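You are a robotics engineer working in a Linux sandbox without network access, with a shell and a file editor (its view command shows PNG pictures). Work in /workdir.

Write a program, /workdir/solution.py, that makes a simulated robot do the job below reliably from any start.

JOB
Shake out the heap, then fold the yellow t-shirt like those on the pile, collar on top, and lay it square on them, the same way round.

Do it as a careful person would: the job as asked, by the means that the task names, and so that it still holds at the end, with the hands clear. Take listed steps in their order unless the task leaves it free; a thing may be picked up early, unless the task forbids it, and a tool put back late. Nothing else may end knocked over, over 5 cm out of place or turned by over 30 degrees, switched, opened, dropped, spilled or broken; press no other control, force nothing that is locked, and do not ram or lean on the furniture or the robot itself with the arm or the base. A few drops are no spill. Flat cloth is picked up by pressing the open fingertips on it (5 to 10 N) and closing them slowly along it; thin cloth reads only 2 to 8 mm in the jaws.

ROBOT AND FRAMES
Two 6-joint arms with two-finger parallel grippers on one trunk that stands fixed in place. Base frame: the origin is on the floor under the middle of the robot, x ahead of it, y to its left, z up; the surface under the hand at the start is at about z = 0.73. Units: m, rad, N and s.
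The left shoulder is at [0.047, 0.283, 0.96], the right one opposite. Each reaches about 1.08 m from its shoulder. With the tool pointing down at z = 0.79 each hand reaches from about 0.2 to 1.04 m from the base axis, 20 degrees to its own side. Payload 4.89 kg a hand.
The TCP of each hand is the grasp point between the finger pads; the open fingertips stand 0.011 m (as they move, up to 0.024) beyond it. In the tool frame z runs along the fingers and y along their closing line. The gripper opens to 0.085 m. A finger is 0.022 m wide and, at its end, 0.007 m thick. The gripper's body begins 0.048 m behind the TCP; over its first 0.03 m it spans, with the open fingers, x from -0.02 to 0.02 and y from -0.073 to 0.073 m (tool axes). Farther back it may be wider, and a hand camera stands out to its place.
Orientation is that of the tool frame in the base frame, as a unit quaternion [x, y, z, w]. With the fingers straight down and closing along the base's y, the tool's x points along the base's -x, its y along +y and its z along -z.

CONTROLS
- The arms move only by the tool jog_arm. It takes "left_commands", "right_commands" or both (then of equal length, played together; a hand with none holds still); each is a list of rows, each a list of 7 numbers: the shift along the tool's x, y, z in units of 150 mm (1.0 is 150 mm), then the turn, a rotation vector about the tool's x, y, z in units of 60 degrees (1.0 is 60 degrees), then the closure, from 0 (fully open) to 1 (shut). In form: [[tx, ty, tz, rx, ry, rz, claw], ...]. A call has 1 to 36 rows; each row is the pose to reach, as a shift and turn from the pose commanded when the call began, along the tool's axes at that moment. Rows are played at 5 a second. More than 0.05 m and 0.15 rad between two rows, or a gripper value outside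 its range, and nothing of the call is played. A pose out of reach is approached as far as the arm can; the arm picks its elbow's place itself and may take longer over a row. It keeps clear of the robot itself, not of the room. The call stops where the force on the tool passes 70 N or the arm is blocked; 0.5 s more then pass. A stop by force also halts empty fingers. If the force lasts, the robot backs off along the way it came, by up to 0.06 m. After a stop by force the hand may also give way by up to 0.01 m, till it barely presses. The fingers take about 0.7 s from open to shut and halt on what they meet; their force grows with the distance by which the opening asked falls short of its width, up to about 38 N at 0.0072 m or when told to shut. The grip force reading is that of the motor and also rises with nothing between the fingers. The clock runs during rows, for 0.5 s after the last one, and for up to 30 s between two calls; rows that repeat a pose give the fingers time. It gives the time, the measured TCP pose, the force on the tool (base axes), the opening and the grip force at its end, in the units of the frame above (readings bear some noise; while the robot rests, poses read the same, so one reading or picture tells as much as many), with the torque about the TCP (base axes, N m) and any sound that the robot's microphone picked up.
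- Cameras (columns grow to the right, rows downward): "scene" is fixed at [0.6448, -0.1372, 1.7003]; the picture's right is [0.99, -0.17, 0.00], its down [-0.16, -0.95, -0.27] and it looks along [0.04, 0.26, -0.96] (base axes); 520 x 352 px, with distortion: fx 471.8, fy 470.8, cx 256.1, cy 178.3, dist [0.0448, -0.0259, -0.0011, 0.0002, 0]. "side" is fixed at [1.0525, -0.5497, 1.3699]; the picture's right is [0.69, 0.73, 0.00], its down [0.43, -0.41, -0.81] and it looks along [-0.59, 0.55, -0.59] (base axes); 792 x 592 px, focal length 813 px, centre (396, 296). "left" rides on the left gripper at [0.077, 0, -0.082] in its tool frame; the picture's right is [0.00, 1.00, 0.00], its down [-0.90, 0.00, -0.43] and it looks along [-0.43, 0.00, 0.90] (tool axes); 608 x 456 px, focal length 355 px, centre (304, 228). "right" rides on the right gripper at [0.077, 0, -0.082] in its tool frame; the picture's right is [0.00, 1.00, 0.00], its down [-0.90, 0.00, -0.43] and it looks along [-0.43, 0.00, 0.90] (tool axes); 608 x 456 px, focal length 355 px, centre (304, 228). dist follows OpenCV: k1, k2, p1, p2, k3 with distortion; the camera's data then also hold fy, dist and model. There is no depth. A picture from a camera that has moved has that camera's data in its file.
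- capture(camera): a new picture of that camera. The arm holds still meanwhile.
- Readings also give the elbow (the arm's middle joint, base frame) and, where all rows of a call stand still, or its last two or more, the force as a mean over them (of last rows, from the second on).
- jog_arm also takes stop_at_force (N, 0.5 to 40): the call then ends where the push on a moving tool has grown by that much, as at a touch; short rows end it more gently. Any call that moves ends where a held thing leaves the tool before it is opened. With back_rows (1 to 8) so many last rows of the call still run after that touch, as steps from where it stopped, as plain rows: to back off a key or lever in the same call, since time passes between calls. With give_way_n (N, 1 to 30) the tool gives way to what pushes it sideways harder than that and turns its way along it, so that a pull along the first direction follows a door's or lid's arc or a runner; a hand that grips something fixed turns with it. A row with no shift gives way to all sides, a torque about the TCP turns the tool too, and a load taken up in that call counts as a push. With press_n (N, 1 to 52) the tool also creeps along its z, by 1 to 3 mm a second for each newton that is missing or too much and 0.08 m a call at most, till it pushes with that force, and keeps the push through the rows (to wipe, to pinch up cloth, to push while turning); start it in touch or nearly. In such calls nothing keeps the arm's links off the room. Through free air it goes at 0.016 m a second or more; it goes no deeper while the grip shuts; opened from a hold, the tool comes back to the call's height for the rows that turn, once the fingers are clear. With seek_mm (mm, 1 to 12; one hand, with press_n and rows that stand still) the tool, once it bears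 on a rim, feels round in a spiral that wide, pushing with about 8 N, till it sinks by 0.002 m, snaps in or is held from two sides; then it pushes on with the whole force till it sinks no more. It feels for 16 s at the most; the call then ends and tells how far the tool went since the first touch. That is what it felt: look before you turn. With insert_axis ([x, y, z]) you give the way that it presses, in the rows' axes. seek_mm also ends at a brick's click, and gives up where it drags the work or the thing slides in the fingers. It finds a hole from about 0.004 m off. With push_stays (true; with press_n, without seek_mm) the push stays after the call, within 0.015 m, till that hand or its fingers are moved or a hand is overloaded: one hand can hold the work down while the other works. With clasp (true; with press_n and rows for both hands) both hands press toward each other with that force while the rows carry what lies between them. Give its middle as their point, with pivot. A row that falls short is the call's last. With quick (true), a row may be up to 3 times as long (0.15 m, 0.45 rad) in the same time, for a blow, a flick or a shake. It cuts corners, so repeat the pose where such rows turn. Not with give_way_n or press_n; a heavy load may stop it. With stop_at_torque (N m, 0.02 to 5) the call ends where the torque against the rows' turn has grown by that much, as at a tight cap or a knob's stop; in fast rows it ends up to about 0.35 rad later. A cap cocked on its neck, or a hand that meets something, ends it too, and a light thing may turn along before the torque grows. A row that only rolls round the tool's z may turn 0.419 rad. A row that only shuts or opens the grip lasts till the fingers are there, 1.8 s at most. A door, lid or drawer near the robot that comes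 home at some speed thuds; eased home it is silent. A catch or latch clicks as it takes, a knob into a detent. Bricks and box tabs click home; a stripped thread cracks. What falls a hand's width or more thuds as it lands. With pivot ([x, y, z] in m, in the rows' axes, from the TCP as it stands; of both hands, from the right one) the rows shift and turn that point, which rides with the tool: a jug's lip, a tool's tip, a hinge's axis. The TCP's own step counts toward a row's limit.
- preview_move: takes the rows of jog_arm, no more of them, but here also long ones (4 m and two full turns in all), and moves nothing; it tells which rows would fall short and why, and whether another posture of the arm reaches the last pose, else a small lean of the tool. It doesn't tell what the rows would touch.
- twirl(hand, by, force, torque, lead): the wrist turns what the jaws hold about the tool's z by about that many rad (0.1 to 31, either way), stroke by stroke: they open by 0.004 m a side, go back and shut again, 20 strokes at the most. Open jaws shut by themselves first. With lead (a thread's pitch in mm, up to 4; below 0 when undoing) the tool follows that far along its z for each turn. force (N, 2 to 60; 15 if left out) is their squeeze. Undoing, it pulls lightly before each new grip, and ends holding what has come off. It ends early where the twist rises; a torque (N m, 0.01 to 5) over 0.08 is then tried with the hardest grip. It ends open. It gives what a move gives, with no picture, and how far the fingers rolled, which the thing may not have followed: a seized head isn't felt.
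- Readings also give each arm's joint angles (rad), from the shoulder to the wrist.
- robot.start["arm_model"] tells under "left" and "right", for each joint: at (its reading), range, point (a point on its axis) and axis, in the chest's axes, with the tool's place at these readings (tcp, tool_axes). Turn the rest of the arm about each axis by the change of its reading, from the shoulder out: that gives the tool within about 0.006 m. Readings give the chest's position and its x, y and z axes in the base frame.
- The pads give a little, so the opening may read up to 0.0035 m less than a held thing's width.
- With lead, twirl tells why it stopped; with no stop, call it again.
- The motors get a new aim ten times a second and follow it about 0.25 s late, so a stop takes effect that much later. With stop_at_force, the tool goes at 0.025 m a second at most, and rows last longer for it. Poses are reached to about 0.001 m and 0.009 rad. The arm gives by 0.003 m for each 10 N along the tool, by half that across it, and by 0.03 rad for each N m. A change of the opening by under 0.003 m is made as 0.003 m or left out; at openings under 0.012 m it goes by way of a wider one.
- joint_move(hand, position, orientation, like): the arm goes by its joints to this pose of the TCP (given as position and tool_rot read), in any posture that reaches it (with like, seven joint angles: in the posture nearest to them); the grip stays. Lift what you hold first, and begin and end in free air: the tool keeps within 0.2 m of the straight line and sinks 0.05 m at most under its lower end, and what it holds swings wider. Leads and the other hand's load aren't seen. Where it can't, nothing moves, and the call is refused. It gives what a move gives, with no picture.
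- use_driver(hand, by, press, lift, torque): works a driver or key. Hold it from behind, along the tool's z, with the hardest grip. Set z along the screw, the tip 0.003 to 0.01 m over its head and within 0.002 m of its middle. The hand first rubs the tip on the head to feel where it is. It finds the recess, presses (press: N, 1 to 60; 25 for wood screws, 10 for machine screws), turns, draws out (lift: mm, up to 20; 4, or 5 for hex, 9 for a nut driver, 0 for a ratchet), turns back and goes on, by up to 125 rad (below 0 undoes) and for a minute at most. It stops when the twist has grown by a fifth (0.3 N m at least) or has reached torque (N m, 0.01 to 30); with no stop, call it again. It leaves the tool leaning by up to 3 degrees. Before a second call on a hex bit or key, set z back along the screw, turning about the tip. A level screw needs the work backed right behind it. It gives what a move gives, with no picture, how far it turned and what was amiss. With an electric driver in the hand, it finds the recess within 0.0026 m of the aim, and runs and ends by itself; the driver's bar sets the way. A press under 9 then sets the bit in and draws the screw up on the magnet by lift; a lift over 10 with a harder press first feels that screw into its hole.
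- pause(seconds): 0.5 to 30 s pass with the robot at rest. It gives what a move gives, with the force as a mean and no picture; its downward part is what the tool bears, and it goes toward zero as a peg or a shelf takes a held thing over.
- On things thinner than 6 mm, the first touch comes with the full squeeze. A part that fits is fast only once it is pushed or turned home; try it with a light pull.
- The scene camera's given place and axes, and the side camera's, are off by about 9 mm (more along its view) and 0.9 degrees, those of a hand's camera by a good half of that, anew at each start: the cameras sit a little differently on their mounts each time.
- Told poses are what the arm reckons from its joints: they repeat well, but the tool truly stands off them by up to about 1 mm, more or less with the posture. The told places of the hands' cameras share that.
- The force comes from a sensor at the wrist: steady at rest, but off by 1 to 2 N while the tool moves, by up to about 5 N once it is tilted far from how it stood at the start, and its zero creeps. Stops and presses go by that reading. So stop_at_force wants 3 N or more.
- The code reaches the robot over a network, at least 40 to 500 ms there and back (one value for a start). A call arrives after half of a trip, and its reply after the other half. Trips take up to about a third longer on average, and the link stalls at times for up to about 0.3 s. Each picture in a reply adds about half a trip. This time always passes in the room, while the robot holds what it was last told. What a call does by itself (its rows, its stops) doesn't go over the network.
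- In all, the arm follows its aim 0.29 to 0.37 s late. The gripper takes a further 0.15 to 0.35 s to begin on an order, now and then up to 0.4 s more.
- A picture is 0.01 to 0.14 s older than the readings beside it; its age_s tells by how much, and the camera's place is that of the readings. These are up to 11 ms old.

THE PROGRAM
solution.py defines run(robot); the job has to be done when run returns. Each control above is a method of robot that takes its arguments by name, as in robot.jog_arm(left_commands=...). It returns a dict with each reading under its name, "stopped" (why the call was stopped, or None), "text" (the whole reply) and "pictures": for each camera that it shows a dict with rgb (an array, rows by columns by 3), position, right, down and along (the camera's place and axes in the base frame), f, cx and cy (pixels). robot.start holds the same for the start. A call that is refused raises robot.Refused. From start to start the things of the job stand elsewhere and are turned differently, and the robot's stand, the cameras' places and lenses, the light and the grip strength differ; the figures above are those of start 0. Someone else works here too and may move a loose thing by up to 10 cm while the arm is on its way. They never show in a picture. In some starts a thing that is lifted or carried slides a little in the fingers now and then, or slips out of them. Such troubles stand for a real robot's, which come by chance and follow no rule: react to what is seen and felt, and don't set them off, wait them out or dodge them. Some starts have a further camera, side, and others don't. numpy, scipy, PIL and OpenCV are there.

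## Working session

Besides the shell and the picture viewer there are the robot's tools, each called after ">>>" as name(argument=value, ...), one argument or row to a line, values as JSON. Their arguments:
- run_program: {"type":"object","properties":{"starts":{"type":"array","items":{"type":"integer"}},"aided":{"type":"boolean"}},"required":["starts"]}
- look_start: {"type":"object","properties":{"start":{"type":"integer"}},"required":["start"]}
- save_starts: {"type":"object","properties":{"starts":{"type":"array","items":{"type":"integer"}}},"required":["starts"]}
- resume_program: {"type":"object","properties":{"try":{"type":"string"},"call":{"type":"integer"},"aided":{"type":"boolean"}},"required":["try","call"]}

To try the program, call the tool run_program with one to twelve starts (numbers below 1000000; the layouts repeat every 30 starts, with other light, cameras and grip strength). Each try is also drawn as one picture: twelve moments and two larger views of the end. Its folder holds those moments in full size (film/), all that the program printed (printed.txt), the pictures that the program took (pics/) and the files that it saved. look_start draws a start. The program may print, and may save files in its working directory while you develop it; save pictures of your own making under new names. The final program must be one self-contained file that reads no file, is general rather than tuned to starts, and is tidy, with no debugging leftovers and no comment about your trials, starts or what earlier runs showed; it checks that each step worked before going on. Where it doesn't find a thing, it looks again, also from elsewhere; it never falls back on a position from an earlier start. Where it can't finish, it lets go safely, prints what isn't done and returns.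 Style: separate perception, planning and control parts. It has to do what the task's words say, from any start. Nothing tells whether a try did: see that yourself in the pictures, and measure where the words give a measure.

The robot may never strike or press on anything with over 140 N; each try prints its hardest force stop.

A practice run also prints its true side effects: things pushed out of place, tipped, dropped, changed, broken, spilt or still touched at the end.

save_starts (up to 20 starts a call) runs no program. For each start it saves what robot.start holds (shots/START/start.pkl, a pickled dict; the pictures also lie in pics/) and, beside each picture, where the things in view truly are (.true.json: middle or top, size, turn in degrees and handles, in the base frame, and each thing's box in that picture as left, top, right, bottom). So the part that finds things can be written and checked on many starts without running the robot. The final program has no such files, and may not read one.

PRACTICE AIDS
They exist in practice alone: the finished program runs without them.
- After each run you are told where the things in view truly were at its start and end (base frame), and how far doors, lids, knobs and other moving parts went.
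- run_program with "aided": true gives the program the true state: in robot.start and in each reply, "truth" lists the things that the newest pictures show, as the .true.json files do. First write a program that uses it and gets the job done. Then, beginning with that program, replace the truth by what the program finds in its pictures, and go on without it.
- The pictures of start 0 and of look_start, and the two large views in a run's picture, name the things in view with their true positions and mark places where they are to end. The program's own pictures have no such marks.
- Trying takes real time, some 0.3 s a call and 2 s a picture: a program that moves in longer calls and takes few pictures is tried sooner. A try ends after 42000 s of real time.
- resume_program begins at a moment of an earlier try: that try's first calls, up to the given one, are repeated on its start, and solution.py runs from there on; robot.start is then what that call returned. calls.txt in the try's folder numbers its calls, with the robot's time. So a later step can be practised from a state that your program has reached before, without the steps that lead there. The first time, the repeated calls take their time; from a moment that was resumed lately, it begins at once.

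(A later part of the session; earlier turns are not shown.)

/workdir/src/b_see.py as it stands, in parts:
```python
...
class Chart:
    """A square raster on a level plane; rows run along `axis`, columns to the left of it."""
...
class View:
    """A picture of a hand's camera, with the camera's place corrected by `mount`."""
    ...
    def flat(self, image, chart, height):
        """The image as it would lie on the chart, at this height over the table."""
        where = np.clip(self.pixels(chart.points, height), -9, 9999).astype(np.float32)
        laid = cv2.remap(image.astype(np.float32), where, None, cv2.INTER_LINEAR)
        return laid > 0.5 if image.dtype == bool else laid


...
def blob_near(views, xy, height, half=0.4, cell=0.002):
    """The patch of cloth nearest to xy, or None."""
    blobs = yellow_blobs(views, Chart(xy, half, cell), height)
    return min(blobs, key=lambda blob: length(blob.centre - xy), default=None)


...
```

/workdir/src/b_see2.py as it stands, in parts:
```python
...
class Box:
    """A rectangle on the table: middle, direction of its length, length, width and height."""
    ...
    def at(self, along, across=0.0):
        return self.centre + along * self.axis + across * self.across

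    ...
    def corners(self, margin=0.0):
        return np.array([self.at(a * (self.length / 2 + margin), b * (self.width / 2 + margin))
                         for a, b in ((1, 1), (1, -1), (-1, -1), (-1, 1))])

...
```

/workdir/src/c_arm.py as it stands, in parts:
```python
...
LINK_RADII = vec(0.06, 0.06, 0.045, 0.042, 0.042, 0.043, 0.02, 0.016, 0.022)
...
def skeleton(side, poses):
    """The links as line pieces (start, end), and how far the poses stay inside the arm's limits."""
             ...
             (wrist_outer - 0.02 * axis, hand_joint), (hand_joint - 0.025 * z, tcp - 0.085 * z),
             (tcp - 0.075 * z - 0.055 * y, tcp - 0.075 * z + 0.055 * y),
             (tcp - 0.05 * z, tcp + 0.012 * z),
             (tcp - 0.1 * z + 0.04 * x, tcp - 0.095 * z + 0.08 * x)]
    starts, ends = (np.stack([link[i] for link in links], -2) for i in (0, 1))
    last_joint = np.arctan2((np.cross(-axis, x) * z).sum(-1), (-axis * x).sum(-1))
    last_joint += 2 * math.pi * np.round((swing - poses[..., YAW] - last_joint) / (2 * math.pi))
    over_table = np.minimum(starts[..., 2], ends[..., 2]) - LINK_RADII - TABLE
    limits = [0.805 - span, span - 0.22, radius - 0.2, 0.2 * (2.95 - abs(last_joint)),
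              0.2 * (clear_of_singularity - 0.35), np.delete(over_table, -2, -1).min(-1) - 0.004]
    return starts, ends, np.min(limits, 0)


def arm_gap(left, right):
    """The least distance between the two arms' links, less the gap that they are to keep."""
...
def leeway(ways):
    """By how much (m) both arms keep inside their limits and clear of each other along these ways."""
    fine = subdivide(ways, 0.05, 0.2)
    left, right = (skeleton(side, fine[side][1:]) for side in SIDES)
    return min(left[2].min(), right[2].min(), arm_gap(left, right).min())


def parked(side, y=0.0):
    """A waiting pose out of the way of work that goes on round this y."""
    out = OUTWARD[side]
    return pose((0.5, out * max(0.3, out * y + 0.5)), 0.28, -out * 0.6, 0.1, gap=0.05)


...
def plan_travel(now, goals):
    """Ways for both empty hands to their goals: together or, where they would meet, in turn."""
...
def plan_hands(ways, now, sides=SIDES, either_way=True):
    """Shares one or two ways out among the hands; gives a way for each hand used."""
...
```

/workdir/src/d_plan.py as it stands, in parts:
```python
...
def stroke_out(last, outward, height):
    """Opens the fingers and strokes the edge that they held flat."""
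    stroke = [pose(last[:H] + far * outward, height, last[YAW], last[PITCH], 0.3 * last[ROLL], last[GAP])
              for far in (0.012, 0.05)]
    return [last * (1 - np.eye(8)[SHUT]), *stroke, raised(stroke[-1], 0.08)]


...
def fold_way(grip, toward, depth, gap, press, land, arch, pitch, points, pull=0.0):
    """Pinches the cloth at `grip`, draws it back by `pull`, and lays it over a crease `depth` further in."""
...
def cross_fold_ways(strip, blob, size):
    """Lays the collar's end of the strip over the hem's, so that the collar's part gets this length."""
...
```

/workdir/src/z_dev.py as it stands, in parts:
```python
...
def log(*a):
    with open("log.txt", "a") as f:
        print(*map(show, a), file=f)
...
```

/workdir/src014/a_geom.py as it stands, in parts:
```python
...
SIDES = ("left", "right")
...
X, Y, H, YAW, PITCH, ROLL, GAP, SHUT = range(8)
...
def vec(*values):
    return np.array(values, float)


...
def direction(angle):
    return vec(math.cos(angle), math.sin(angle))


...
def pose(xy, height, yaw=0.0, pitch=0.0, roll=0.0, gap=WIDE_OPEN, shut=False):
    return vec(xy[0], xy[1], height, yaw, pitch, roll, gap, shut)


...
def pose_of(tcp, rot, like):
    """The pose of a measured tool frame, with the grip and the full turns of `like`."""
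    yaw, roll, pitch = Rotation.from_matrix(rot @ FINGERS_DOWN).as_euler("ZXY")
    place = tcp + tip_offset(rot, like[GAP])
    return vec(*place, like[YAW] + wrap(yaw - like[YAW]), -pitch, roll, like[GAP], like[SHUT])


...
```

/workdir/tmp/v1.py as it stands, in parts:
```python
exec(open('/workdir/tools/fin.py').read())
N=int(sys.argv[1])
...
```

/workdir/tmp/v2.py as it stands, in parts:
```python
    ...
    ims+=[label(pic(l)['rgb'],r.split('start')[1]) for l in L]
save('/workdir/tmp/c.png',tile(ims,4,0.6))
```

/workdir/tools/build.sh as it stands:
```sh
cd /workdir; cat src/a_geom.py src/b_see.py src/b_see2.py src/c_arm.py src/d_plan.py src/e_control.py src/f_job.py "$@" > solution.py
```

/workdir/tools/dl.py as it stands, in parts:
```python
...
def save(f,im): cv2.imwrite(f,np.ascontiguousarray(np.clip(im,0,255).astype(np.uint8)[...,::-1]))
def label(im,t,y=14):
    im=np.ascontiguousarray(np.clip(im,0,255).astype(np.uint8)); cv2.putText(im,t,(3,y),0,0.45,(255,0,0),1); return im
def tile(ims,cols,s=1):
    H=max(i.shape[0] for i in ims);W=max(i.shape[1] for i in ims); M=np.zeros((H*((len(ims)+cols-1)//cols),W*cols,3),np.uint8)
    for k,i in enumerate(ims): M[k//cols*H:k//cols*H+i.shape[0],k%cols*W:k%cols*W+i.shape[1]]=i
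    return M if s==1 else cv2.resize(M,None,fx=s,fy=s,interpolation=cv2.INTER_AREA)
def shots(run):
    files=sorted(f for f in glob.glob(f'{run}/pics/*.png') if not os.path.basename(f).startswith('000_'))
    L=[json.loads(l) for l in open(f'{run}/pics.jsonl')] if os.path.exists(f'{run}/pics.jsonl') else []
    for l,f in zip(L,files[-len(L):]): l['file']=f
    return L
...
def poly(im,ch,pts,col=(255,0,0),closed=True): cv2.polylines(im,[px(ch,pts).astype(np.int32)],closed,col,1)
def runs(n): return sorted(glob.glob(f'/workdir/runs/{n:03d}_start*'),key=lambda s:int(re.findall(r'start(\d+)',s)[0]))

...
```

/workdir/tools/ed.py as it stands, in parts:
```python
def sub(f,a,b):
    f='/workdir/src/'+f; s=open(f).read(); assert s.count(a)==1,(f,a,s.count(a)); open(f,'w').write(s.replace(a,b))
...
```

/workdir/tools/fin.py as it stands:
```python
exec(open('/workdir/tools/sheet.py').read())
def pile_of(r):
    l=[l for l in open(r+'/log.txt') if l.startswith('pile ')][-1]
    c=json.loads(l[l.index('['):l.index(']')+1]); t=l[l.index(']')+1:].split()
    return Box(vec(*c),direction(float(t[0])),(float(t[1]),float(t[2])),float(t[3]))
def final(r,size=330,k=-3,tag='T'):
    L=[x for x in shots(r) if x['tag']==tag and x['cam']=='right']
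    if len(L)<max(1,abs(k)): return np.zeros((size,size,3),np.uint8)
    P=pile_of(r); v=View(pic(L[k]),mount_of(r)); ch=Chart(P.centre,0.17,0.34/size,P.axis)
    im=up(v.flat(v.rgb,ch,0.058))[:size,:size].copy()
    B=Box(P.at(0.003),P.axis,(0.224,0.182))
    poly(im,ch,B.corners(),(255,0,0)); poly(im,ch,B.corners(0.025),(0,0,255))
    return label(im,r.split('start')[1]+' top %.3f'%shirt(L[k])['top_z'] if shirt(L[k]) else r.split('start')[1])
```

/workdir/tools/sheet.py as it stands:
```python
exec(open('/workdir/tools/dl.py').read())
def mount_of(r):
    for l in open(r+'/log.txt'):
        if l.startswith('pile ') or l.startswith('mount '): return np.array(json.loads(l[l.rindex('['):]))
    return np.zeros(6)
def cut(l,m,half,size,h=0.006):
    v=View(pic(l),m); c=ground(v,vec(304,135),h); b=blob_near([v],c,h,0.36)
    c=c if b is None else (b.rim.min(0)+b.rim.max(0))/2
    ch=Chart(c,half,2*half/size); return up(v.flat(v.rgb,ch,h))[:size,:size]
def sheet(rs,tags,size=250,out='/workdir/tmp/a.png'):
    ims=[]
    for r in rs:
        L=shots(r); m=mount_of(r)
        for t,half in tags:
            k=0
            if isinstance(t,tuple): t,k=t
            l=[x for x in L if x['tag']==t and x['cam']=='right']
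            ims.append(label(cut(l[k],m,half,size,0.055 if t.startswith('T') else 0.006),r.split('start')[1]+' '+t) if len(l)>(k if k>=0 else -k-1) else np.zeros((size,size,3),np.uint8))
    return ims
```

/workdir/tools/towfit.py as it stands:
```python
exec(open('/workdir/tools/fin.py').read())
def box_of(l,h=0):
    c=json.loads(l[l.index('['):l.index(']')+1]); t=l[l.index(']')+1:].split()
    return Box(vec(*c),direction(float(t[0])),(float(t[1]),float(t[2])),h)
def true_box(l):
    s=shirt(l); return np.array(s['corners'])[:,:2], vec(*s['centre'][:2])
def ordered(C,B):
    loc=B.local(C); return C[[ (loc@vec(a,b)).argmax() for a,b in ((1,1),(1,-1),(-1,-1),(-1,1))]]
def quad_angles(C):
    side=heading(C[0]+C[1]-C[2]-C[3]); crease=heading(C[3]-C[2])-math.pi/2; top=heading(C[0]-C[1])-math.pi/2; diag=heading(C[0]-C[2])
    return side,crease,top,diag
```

View /workdir/runs/015_start18/film.png

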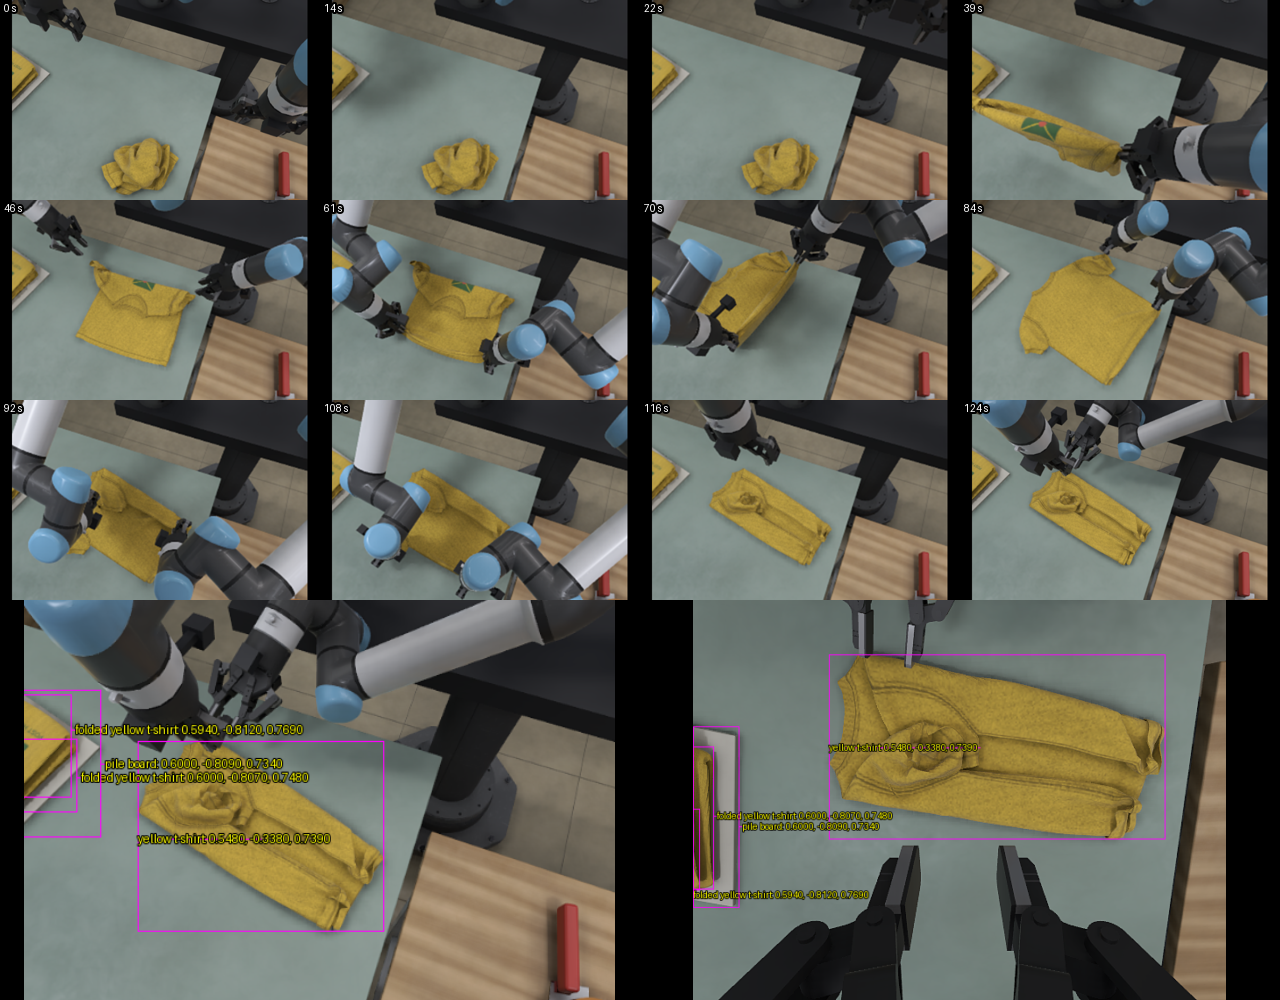

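```bash
cd /workdir && cat > tmp/q.py <<'E'
exec(open('/workdir/tools/fin.py').read())
r='/workdir/runs/015_start0'; m=mount_of(r); L=shots(r)
ims=[label(cut(L[k-1],m,0.28,330),str(k)) for k in (10,12,14,16)]
for r in runs(15)[1:9]:
    ims+=sheet([r],[(('S2',-1),.28)],330)
save('/workdir/tmp/c.png',tile(ims,4))
E
python3 tmp/q.py; grep -h -m1 "^shirt" runs/015*/log.txt | cut -c1-80; cat tools/synth.py tools/fake.py | cut -c1-220
```

```text
shirt [0.6807, -0.2015] -1.7935 0.3753 0.3178 0.0000 0.1258 2 [0.158, 0.159, 0.1
shirt [0.5782, -0.1148] -1.9169 0.4027 0.3197 0.0000 0.1376 2 [0.159, 0.161, 0.1
shirt [0.6409, -0.3374] -1.8962 0.4049 0.3188 0.0000 0.1365 2 [0.157, 0.16, 0.16
shirt [0.5487, -0.3399] -1.8122 0.4026 0.3125 0.0000 0.1364 2 [0.153, 0.157, 0.1
shirt [0.6773, -0.277] -1.7536 0.4035 0.3191 0.0000 0.1363 2 [0.16, 0.161, 0.162
shirt [0.595, -0.0946] -1.5695 0.4032 0.3180 0.0000 0.1336 2 [0.158, 0.16, 0.162
shirt [0.5938, -0.0608] -1.5653 0.4019 0.3160 0.0000 0.1364 2 [0.159, 0.159, 0.1
shirt [0.5644, -0.2355] -1.8516 0.4061 0.3198 0.0000 0.1365 2 [0.162, 0.159, 0.1
shirt [0.6805, -0.2783] -1.7486 0.4038 0.3186 0.0000 0.1339 2 [0.16, 0.159, 0.15
shirt [0.5805, -0.1946] -1.8464 0.4023 0.3197 0.0000 0.1359 2 [0.159, 0.159, 0.1
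shirt [0.5963, 0.0049] -1.5766 0.4005 0.3239 0.0000 0.1356 2 [0.162, 0.162, 0.16
shirt [0.6254, -0.1543] -1.7573 0.4057 0.3178 0.0000 0.1375 2 [0.16, 0.16, 0.161
"""Draws flat polygons for the fake robot, by the number of grasps done."""
class World(Fake):
    def __init__(s,i,P,tongue=0.13,blind=False):
        Fake.__init__(s,i,picture=lambda s,c:s.scene()); s.P=P; s.done=0; s.shut=False; s.tongue=tongue; s.K=None; s.blind=blind; s.path=[]; s.margin=1
    def jog_arm(s,left_commands=None,right_commands=None,**kw):
        p0=np.array(s.st['right_position']);R0=Rot.from_quat(s.st['right_tool_rot']).as_matrix()
        for r in right_commands or []:
            p=p0+R0@np.array(r[:3])*0.15;R=R0@Rot.from_rotvec(np.array(r[3:6])*math.pi/3).as_matrix(); g=(p+tip_offset(R,0.035))[:2]
            shut=r[6]>0.99
            if s.done>=5 and shut:
                if not s.shut: s.spot=s.K.local(g); s.g=g; s.tr=heading(s.K.centre-g); s.off=s.tr-heading(s.K.axis)
                for q in np.linspace(s.g,g,10):
                    s.tr=heading(s.g+s.tongue*direction(s.tr)-q); s.g=q
                s.K=s.K.placed(s.spot,g,s.tr-s.off); s.path.append(g)
            if s.shut and not shut:
                s.done+=1
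                if s.done==5: S=s.S(); s.K=Box(S.at(-0.13),-S.axis,(0.214,0.18))
            s.shut=shut
        return Fake.jog_arm(s,left_commands,right_commands,**kw)
    def S(s):
        L=DEV['layout']; S=Box(L.foot-.2*direction(L.angle),-direction(L.angle),(.4,.32))
        if s.done>2: S.centre=S.at(0,-L.pull)
        return S
    def scene(s):
        tcp=np.array(s.st['right_position']); rot=Rotation.from_quat(s.st['right_tool_rot']).as_matrix()
        p=dict(position=tcp+rot@vec(.077,0,-.082),right=rot@vec(0,1,0),down=rot@unit(vec(-.9,0,-.43)),along=rot@unit(vec(-.43,0,.9)),f=355,cx=304,cy=228,rgb=np.zeros((456,608,3),np.uint8))
        v=View(p); im=p['rgb']; im[:]=(110,100,90)
        def fill(pts,h,col): cv2.fillPoly(im,[np.clip(v.pixels(np.array(pts,float),h)*16,-1e6,1e6).astype(np.int32)],col,cv2.LINE_AA,4)
        def front(P,h):
            fill([P.at(a,b) for a,b in((.01,.037),(.01,-.037),(-.04,-.037),(-.04,.037))],h,(60,110,70))
            fill([P.at(-.02+.007*math.cos(a),.007*math.sin(a)) for a in np.arange(0,6.28,.5)],h,(190,85,70))
            fill([P.at(a,b) for a,b in((.085,.04),(.085,-.04),(.088,-.04),(.088,.04))],h,(160,135,35))
        if v.position[2]>0.95: fill([(s.x0,s.y0),(s.x0+.85,s.y0),(s.x0+.85,-1.3),(s.x0,-1.3)],0,(120,140,130))
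        Y=(200,170,45); fill(s.P.corners(),.043,Y); front(s.P,.043)
        half=[(-.2,.16),(.04,.16),(.04,.2),(.10,.215),(.17,.15),(.2,.06)]; m=lambda h:[(u,-v) for u,v in h[::-1]]; st=[(-.2,.09),(.18,.09),(.2,.06)]
        if s.done==0: fill(vec(s.x0+.38,s.y0-.16)+np.array([(-.04,.12),(.07,.07),(.09,-.07),(.0,-.125),(-.08,0)]),.004,Y)
        elif s.done==1: fill(DEV['layout'].line+np.array([(0,.21),(.07,.16),(.26,.16),(.26,-.16),(.07,-.16),(0,-.21)]),.004,Y)
        elif s.done<5: fill([s.S().at(*q) for q in {2:half+m(half),3:half+m(st),4:st+m(st)}[s.done]],.004,Y)
        else:
            up=s.P.distance(s.K.centre)<0.03; h=0.07 if up else 0.012
            fill(s.K.corners(),h,Y)
            if not (s.blind and s.shut): front(s.K,0.07 if up else 0.025)
        return p
"""Kinematic stand-in for the robot, to catch crashes and reach problems before a slow run."""
import sys, pickle, json, glob, copy, numpy as np, math, os
from scipy.spatial.transform import Rotation as Rot
class Refused(Exception): pass
class Fake:
    Refused=Refused
    def __init__(s,i,truth=None,picture=None):
        s.start=pickle.load(open(f'/workdir/shots/{i}/start.pkl','rb'))
        th={}
        for f in glob.glob(f'/workdir/shots/{i}/pics/*.true.json'):
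            for t in json.load(open(f))['things']: th[t['name']+str(t['centre'][2])]=t
        gun=[x for x in th.values() if 'tape' in x['name']][0]['centre']; s.x0,s.y0=gun[0]-.35,gun[1]-.3
        if not any(k.startswith('folded') for k in th): th['f']=dict(name='folded',centre=[s.x0+.25,s.y0-.8,.769],yaw=-90)
        s.start['truth']=list(th.values()); s.st=copy.copy(s.start); s.truth=truth; s.picture=picture; s.n=0
    def jog_arm(s,left_commands=None,right_commands=None,quick=False,**kw):
        st=copy.copy(s.st)
        if left_commands and right_commands: assert len(left_commands)==len(right_commands)
        for side,rows in (('left',left_commands),('right',right_commands)):
            if not rows: continue
            assert 1<=len(rows)<=36
            p0=np.array(st[side+'_position']);R0=Rot.from_quat(st[side+'_tool_rot']).as_matrix();pp,RR=p0,R0
            for r in rows:
                p=p0+R0@np.array(r[:3])*0.15;R=R0@Rot.from_rotvec(np.array(r[3:6])*math.pi/3).as_matrix()
                k=3 if quick else 1
                if np.linalg.norm(p-pp)>0.05*k+1e-6 or Rot.from_matrix(RR.T@R).magnitude()>0.15*k+1e-6 or not 0<=r[6]<=1: raise Refused('step %.3f %.3f'%(np.linalg.norm(p-pp),Rot.from_matrix(RR.T@R).magnitude()))
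                pp,RR=p,R
            st[side+'_position']=pp.tolist();st[side+'_tool_rot']=Rot.from_matrix(RR).as_quat().tolist();st[side+'_opening']=max(0.004,0.085*(1-r[6]));n=len(rows)
        st['clock']+=n*0.2+0.7; st['text']=''; st['stopped']=None; s.st=st; s.n+=1
        return st
    def capture(s,camera):
        st=copy.copy(s.st); s.n+=1
        if s.truth: st['truth']=s.truth(s)
        if s.picture: st['pictures']={camera:s.picture(s,camera)}
        return st
```

View /workdir/tmp/c.png

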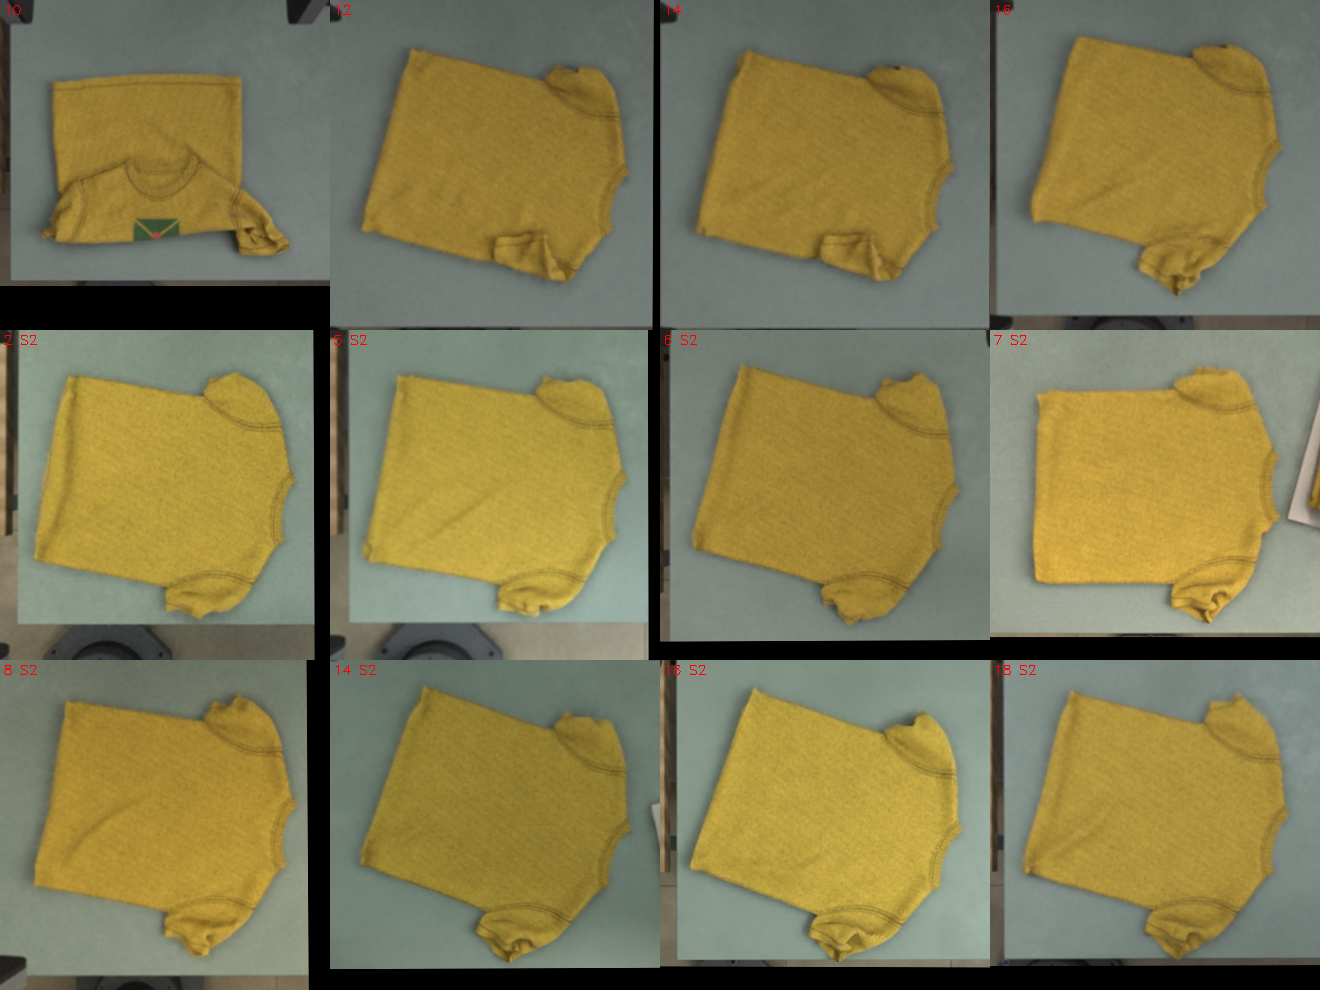

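```bash
cd /workdir && cat tools/ed.py && python3 - <<'E'
exec(open('/workdir/tools/ed.py').read())
sub('c_arm.py',"""    limits = [0.805 - span, span - 0.22, radius - 0.2, 0.2 * (2.95 - abs(last_joint)),
""","""    before_chest = np.maximum(ends[..., 0] - 0.15, abs(ends[..., 1]) - 0.55) - LINK_RADII
    limits = [0.805 - span, span - 0.22, radius - 0.2, 0.2 * (2.95 - abs(last_joint)), before_chest[..., 2:].min(-1),
""")
E
cat > tmp/g3.py <<'E'
exec(open('/workdir/tools/towfit.py').read())
now={s:parked(s,-0.3) for s in SIDES}
def xways(foot,angle,roll=0.0,skew=0.0):
    S=Box(foot-.2*direction(angle),-direction(angle),(.4,.18)); ways=[]
    for sign in (1,-1):
        along=0.18-0.025; crease=0.2-0.214-0.03
        way=fold_way(S.at(along,sign*0.072),-S.axis,along-crease,0.035,0,0.012,0.6,-0.3*sign,8)
        way=np.array(way+stroke_out(way[-1],0.3*sign*S.across-S.axis,0.008))
        if sign<0:
            way[:6,ROLL]+=roll; way[:,YAW]+=skew*np.clip(1-(np.arange(len(way))-5)/5,0,1)
        ways.append(way)
    return ways
def test(foot,angle,**k):
    try: p=plan_hands(xways(foot,angle,**k),now)
    except Trouble: return '    --     '
    return '%4.0f p%5.2f'%(1000*leeway(p),p['left'][3,PITCH])
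for ang in (90,75,60):
    y=-0.075-0.035-0.16*math.cos(math.radians(ang))
    for k in ({},dict(roll=0.2),dict(roll=-0.2),dict(skew=0.4),dict(skew=-0.4)):
        print(ang,'%.3f'%y,str(k).ljust(15),*[test(vec(x,y),math.radians(ang),**k) for x in (0.55,0.6,0.65,0.7,0.75)],sep=' | ')
E
python3 tmp/g3.py
```

```text
def sub(f,a,b):
    f='/workdir/src/'+f; s=open(f).read(); assert s.count(a)==1,(f,a,s.count(a)); open(f,'w').write(s.replace(a,b))
def between(f,a,b,new):
    f='/workdir/src/'+f; s=open(f).read(); i=s.index(a); j=s.index(b,i+1) if b else len(s); open(f,'w').write(s[:i]+new+s[j:])
90 | -0.110 | {}              |  -10 p 0.75 |  -26 p 0.90 |     --      |     --      |     --     
90 | -0.110 | {'roll': 0.2}   |     --      |     --      |     --      |     --      |     --     
90 | -0.110 | {'roll': -0.2}  |    5 p 0.45 |   -6 p 0.60 |  -24 p 0.75 |     --      |     --     
90 | -0.110 | {'skew': 0.4}   |     --      |     --      |     --      |     --      |     --     
90 | -0.110 | {'skew': -0.4}  |   24 p 0.60 |   11 p 0.60 |    2 p 0.75 |  -14 p 0.90 |     --     
75 | -0.151 | {}              |  -17 p 0.30 |    1 p 0.45 |    2 p 0.60 |   -4 p-0.90 |  -23 p 0.90
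75 | -0.151 | {'roll': 0.2}   |     --      |  -11 p-0.90 |   -8 p 0.90 |  -24 p 0.90 |     --     
75 | -0.151 | {'roll': -0.2}  |   -2 p 0.15 |    3 p 0.30 |    4 p 0.45 |    1 p 0.60 |   -3 p 0.75
75 | -0.151 | {'skew': 0.4}   |     --      |     --      |     --      |     --      |     --     
75 | -0.151 | {'skew': -0.4}  |   -9 p 0.30 |   13 p 0.45 |   14 p 0.45 |    4 p 0.60 |    4 p 0.75
60 | -0.190 | {}              |     --      |  -21 p 0.15 |   -4 p 0.30 |    6 p 0.45 |    4 p 0.60
60 | -0.190 | {'roll': 0.2}   |     --      |     --      |  -18 p 0.30 |    1 p 0.45 |    4 p 0.60
60 | -0.190 | {'roll': -0.2}  |  -28 p-0.15 |   -6 p-0.00 |    4 p 0.30 |    6 p 0.30 |    4 p 0.45
60 | -0.190 | {'skew': 0.4}   |  -23 p-0.15 |  -18 p-0.00 |  -12 p 0.30 |   -1 p 0.60 |   -0 p 0.75
60 | -0.190 | {'skew': -0.4}  |     --      |  -18 p 0.15 |   11 p 0.30 |    6 p 0.30 |    4 p 0.45
```

```bash
cd /workdir && grep -n -A14 "^def fold_way" src014/d_plan.py; grep -n -A14 "^def cross_fold_ways" src014/d_plan.py; grep -h "^variant" runs/014*/log.txt; ls -d runs/014*; python3 tmp/q.py >/dev/null; cat > tmp/k.py <<'E'
exec(open('/workdir/tools/towfit.py').read())
ims=[]
for r in runs(int(sys.argv[1])):
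    L=[x for x in shots(r) if x['tag']=='K']
    pl=[l for l in open(r+'/log.txt') if l.startswith('packet ')]
    if not L: continue
    K=box_of(pl[0]); v=View(pic(L[0]),mount_of(r)); size=330; ch=Chart(K.centre,0.17,0.34/size,K.axis)
    im=up(v.flat(v.rgb,ch,0.012))[:size,:size].copy(); poly(im,ch,K.corners())
    ims.append(label(im,r.split('start')[1]+' '+open(r+'/log.txt').readline()[8:].replace("'",'')[:38]))
save('/workdir/tmp/c.png',tile(ims,4,0.85))
E
python3 tmp/k.py 14
```

```text
119:def fold_way(grip, toward, depth, gap, press, land, arch, pitch, points, pull=0.0, skew=0.0):
120-    """Pinches the cloth at `grip`, draws it back by `pull`, and lays it over a crease `depth` further in."""
121-    way = pinch(grip, direction(heading(toward) + skew), gap, press, pitch)
122-    yaw, start, flap = way[0][YAW], grip - pull * toward, depth - gap / 2
123-    if pull:
124-        way += [pose(xy, 0.012, yaw, pitch, 0, gap, True) for xy in (grip - 0.01 * toward, start)]
125-    for part in np.arange(1, points + 1) / points:
126-        angle = math.pi * part
127-        way.append(pose(start + toward * flap * (1 - math.cos(angle)), arch * flap * math.sin(angle) + land * part,
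128-                        yaw - 2 * skew * part, pitch, -0.7 * part ** 1.5, 0.022, True))
129-    return way
130-
131-
132-def side_fold_ways(shirt, blob, sign, width, pull):
133-    """Lays the hem's corner and the sleeve of one side onto the back, as far as they still stick out."""
150:def cross_fold_ways(strip, blob, size):
151-    """Lays the collar's end of the strip over the hem's, so that the collar's part gets this length."""
152-    crease = np.percentile(strip.local(blob.rim)[:, 0], 98) - size - 0.022
153-    ways = []
154-    for sign in (1, -1):
155-        along, across = shoulder(strip, blob, sign, 0.018) - vec(0.025, 0)
156-        way = fold_way(strip.at(along, across), -strip.axis, along - crease, 0.035, 0.0, 0.012, 0.6, -0.3 * sign, 8,
157-                       skew=sign * CROSS_SKEW)
158-        ways.append(way + stroke_out(way[-1], 0.008))
159-    return ways
160-
161-
162-def distance_to_go(way):
163-    return np.append(np.cumsum(length(np.diff(way[:, :H], axis=0))[::-1])[::-1], 0.0)
164-
variant {'DRAG': 0.13, 'CROSS_SKEW': 0.3, 'CORRECT_OVER': 0.004}
variant {'DRAG': 0.05, 'CORRECT_OVER': 0.004}
variant {'DRAG': 0.05}
variant {'DRAG': 0.05, 'CROSS_SKEW': 0.3}
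variant {'DRAG': 0.09, 'TOW_CLEARANCE': 0.08}
variant {'DRAG': 0.09}
variant {'DRAG': 0.09}
variant {'DRAG': 0.13}
variant {'DRAG': 0.09, 'CROSS_SKEW': 0.3}
variant {'DRAG': 0.13, 'TOW_CLEARANCE': 0.08}
variant {'DRAG': 0.09, 'CROSS_SKEW': 0.3}
variant {'DRAG': 0.09, 'CORRECT_OVER': 0.004}
runs/014_start0
runs/014_start13
runs/014_start14
runs/014_start16
runs/014_start18
runs/014_start2
runs/014_start23
runs/014_start26
runs/014_start5
runs/014_start6
runs/014_start7
runs/014_start8
```

View /workdir/tmp/c.png

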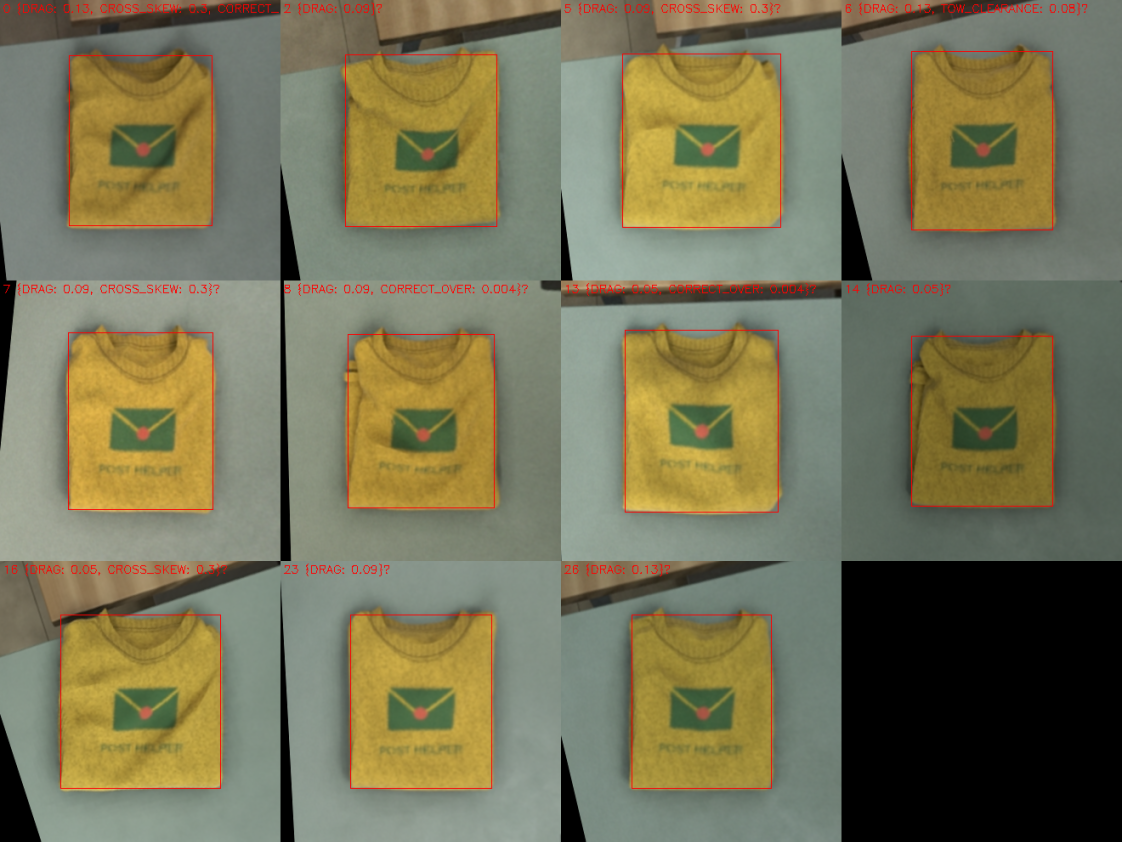

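```bash
cd /workdir && cat > tmp/g3.py <<'E'
exec(open('/workdir/tools/towfit.py').read())
print('014 stop',arm_gap(skeleton('left',pose((0.437,-0.432),0.088,-0.289,0.561,0,0.035)),skeleton('right',pose((0.564,-0.509),0.092,-0.241,-0.289,0,0.035))))
for n in (14,15):
  for r in runs(n):
    sl=[l for l in open(r+'/log.txt') if l.startswith('strip ')]
    S=box_of(sl[0]); l=[x for x in shots(r) if x['tag']=='F2'][-1]; v=View(pic(l),mount_of(r)); b=blob_near([v],S.centre,0.006)
    now={'left':parked('left',-0.3),'right':pose_of(np.array(l['tcp']),Rotation.from_quat(l['rot']).as_matrix(),pose((0,0),0))}
    out=[]
    for skew in (0,0.2,0.4):
        ways=[np.array(w) for w in cross_fold_ways(S,b,0.214)]
        ways[1][:,YAW]-=skew*np.clip(1-(np.arange(len(ways[1]))-5)/4,-1,1)
        try:
            p=plan_hands(ways,now); t=plan_travel(now,{s:w[0] for s,w in p.items()})
            out.append('%4.0f l%5.2f r%5.2f tr%4.0f'%(1000*leeway(p),p['left'][3,PITCH],p['right'][3,PITCH],1000*leeway(t)))
        except Trouble as e: out.append(str(e))
    print(r[-11:],S.centre.round(2),*out,sep=' | ')
E
python3 tmp/g3.py
```

```text
014 stop -0.027245766559008504
/014_start0 | [ 0.59 -0.18] |   11 l 0.30 r-0.30 tr  20 |   11 l 0.30 r-0.30 tr  20 |    9 l 0.30 r-0.30 tr  19
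/014_start2 | [ 0.61 -0.25] |    9 l 0.45 r-0.30 tr  27 |    9 l 0.30 r-0.30 tr  20 |    9 l 0.30 r-0.30 tr  30
/014_start5 | [ 0.61 -0.26] |   10 l 0.60 r-0.30 tr  25 |   10 l 0.45 r-0.30 tr  27 |   10 l 0.45 r-0.30 tr  40
/014_start6 | [ 0.58 -0.2 ] |   10 l 0.30 r-0.30 tr  24 |   10 l 0.30 r-0.30 tr  24 |   10 l 0.30 r-0.30 tr  23
/014_start7 | [0.53 0.02] |    6 l-0.30 r 0.30 tr  28 |    9 l-0.30 r 0.30 tr  26 |    8 l-0.30 r 0.30 tr  22
/014_start8 | [ 0.62 -0.12] |    1 l 0.30 r-0.30 tr  22 |    1 l 0.30 r-0.30 tr  21 |    1 l 0.30 r-0.30 tr  20
014_start13 | [ 0.57 -0.1 ] |    9 l 0.30 r-0.30 tr  35 |   19 l 0.30 r-0.30 tr  35 |    8 l 0.30 r-0.30 tr  35
014_start14 | [ 0.57 -0.11] |    2 l 0.45 r-0.30 tr  30 |   -0 l 0.45 r-0.30 tr  31 |    1 l 0.45 r-0.30 tr  31
014_start16 | [ 0.58 -0.29] |   16 l 0.30 r-0.30 tr  10 |   24 l 0.30 r-0.30 tr  18 |   24 l 0.30 r-0.30 tr  28
014_start18 | [ 0.55 -0.33] |   -3 l 0.60 r-0.15 tr  -6 |    2 l 0.45 r-0.15 tr  -1 |    8 l 0.45 r-0.30 tr   1
014_start23 | [ 0.6  -0.06] |    9 l-0.00 r 0.60 tr   9 |    9 l-0.00 r 0.60 tr   5 |    8 l-0.00 r 0.60 tr   1
014_start26 | [ 0.57 -0.23] |    9 l 0.30 r-0.30 tr  27 |    9 l 0.30 r-0.30 tr  26 |    9 l 0.30 r-0.30 tr  25
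/015_start0 | [ 0.62 -0.17] |    7 l 0.30 r-0.30 tr  38 |    5 l 0.30 r-0.30 tr  38 |    4 l 0.30 r-0.30 tr  37
/015_start2 | [ 0.61 -0.25] |    2 l 0.30 r-0.30 tr  14 |    2 l 0.30 r-0.30 tr  25 |    2 l 0.30 r-0.30 tr  35
/015_start5 | [ 0.61 -0.25] |   -0 l 0.30 r-0.30 tr  14 |   -0 l 0.30 r-0.30 tr  25 |   17 l 0.30 r-0.30 tr  35
/015_start6 | [ 0.58 -0.19] |   14 l 0.30 r-0.30 tr  28 |   11 l 0.30 r-0.30 tr  28 |   14 l 0.30 r-0.30 tr  27
/015_start7 | [0.52 0.02] |   11 l-0.30 r 0.30 tr  32 |   17 l-0.30 r 0.30 tr  30 |    4 l-0.30 r 0.30 tr  27
/015_start8 | [ 0.63 -0.15] |    3 l 0.30 r-0.30 tr  35 |    1 l 0.30 r-0.30 tr  34 |    3 l 0.30 r-0.30 tr  33
015_start14 | [ 0.58 -0.1 ] |    6 l-0.00 r 0.45 tr  -5 |   20 l-0.00 r 0.60 tr   6 |    7 l-0.00 r 0.60 tr  -4
015_start16 | [ 0.58 -0.3 ] |   20 l 0.30 r-0.30 tr  14 |   24 l 0.30 r-0.30 tr  22 |   24 l 0.30 r-0.30 tr  31
015_start18 | [ 0.55 -0.33] |   -4 l 0.60 r-0.15 tr  -6 |    4 l 0.45 r-0.15 tr   0 |    9 l 0.45 r-0.30 tr   1
015_start20 | [ 0.59 -0.09] |   10 l 0.15 r 0.60 tr   7 |   10 l 0.15 r 0.60 tr   3 |    8 l 0.15 r 0.60 tr   5
015_start23 | [ 0.59 -0.05] |   22 l-0.00 r 0.60 tr  18 |   22 l-0.00 r 0.60 tr  14 |   21 l-0.00 r 0.60 tr   9
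015_start26 | [ 0.57 -0.23] |    4 l 0.30 r-0.30 tr  26 |    4 l 0.30 r-0.30 tr  26 |    4 l 0.30 r-0.30 tr  25
```

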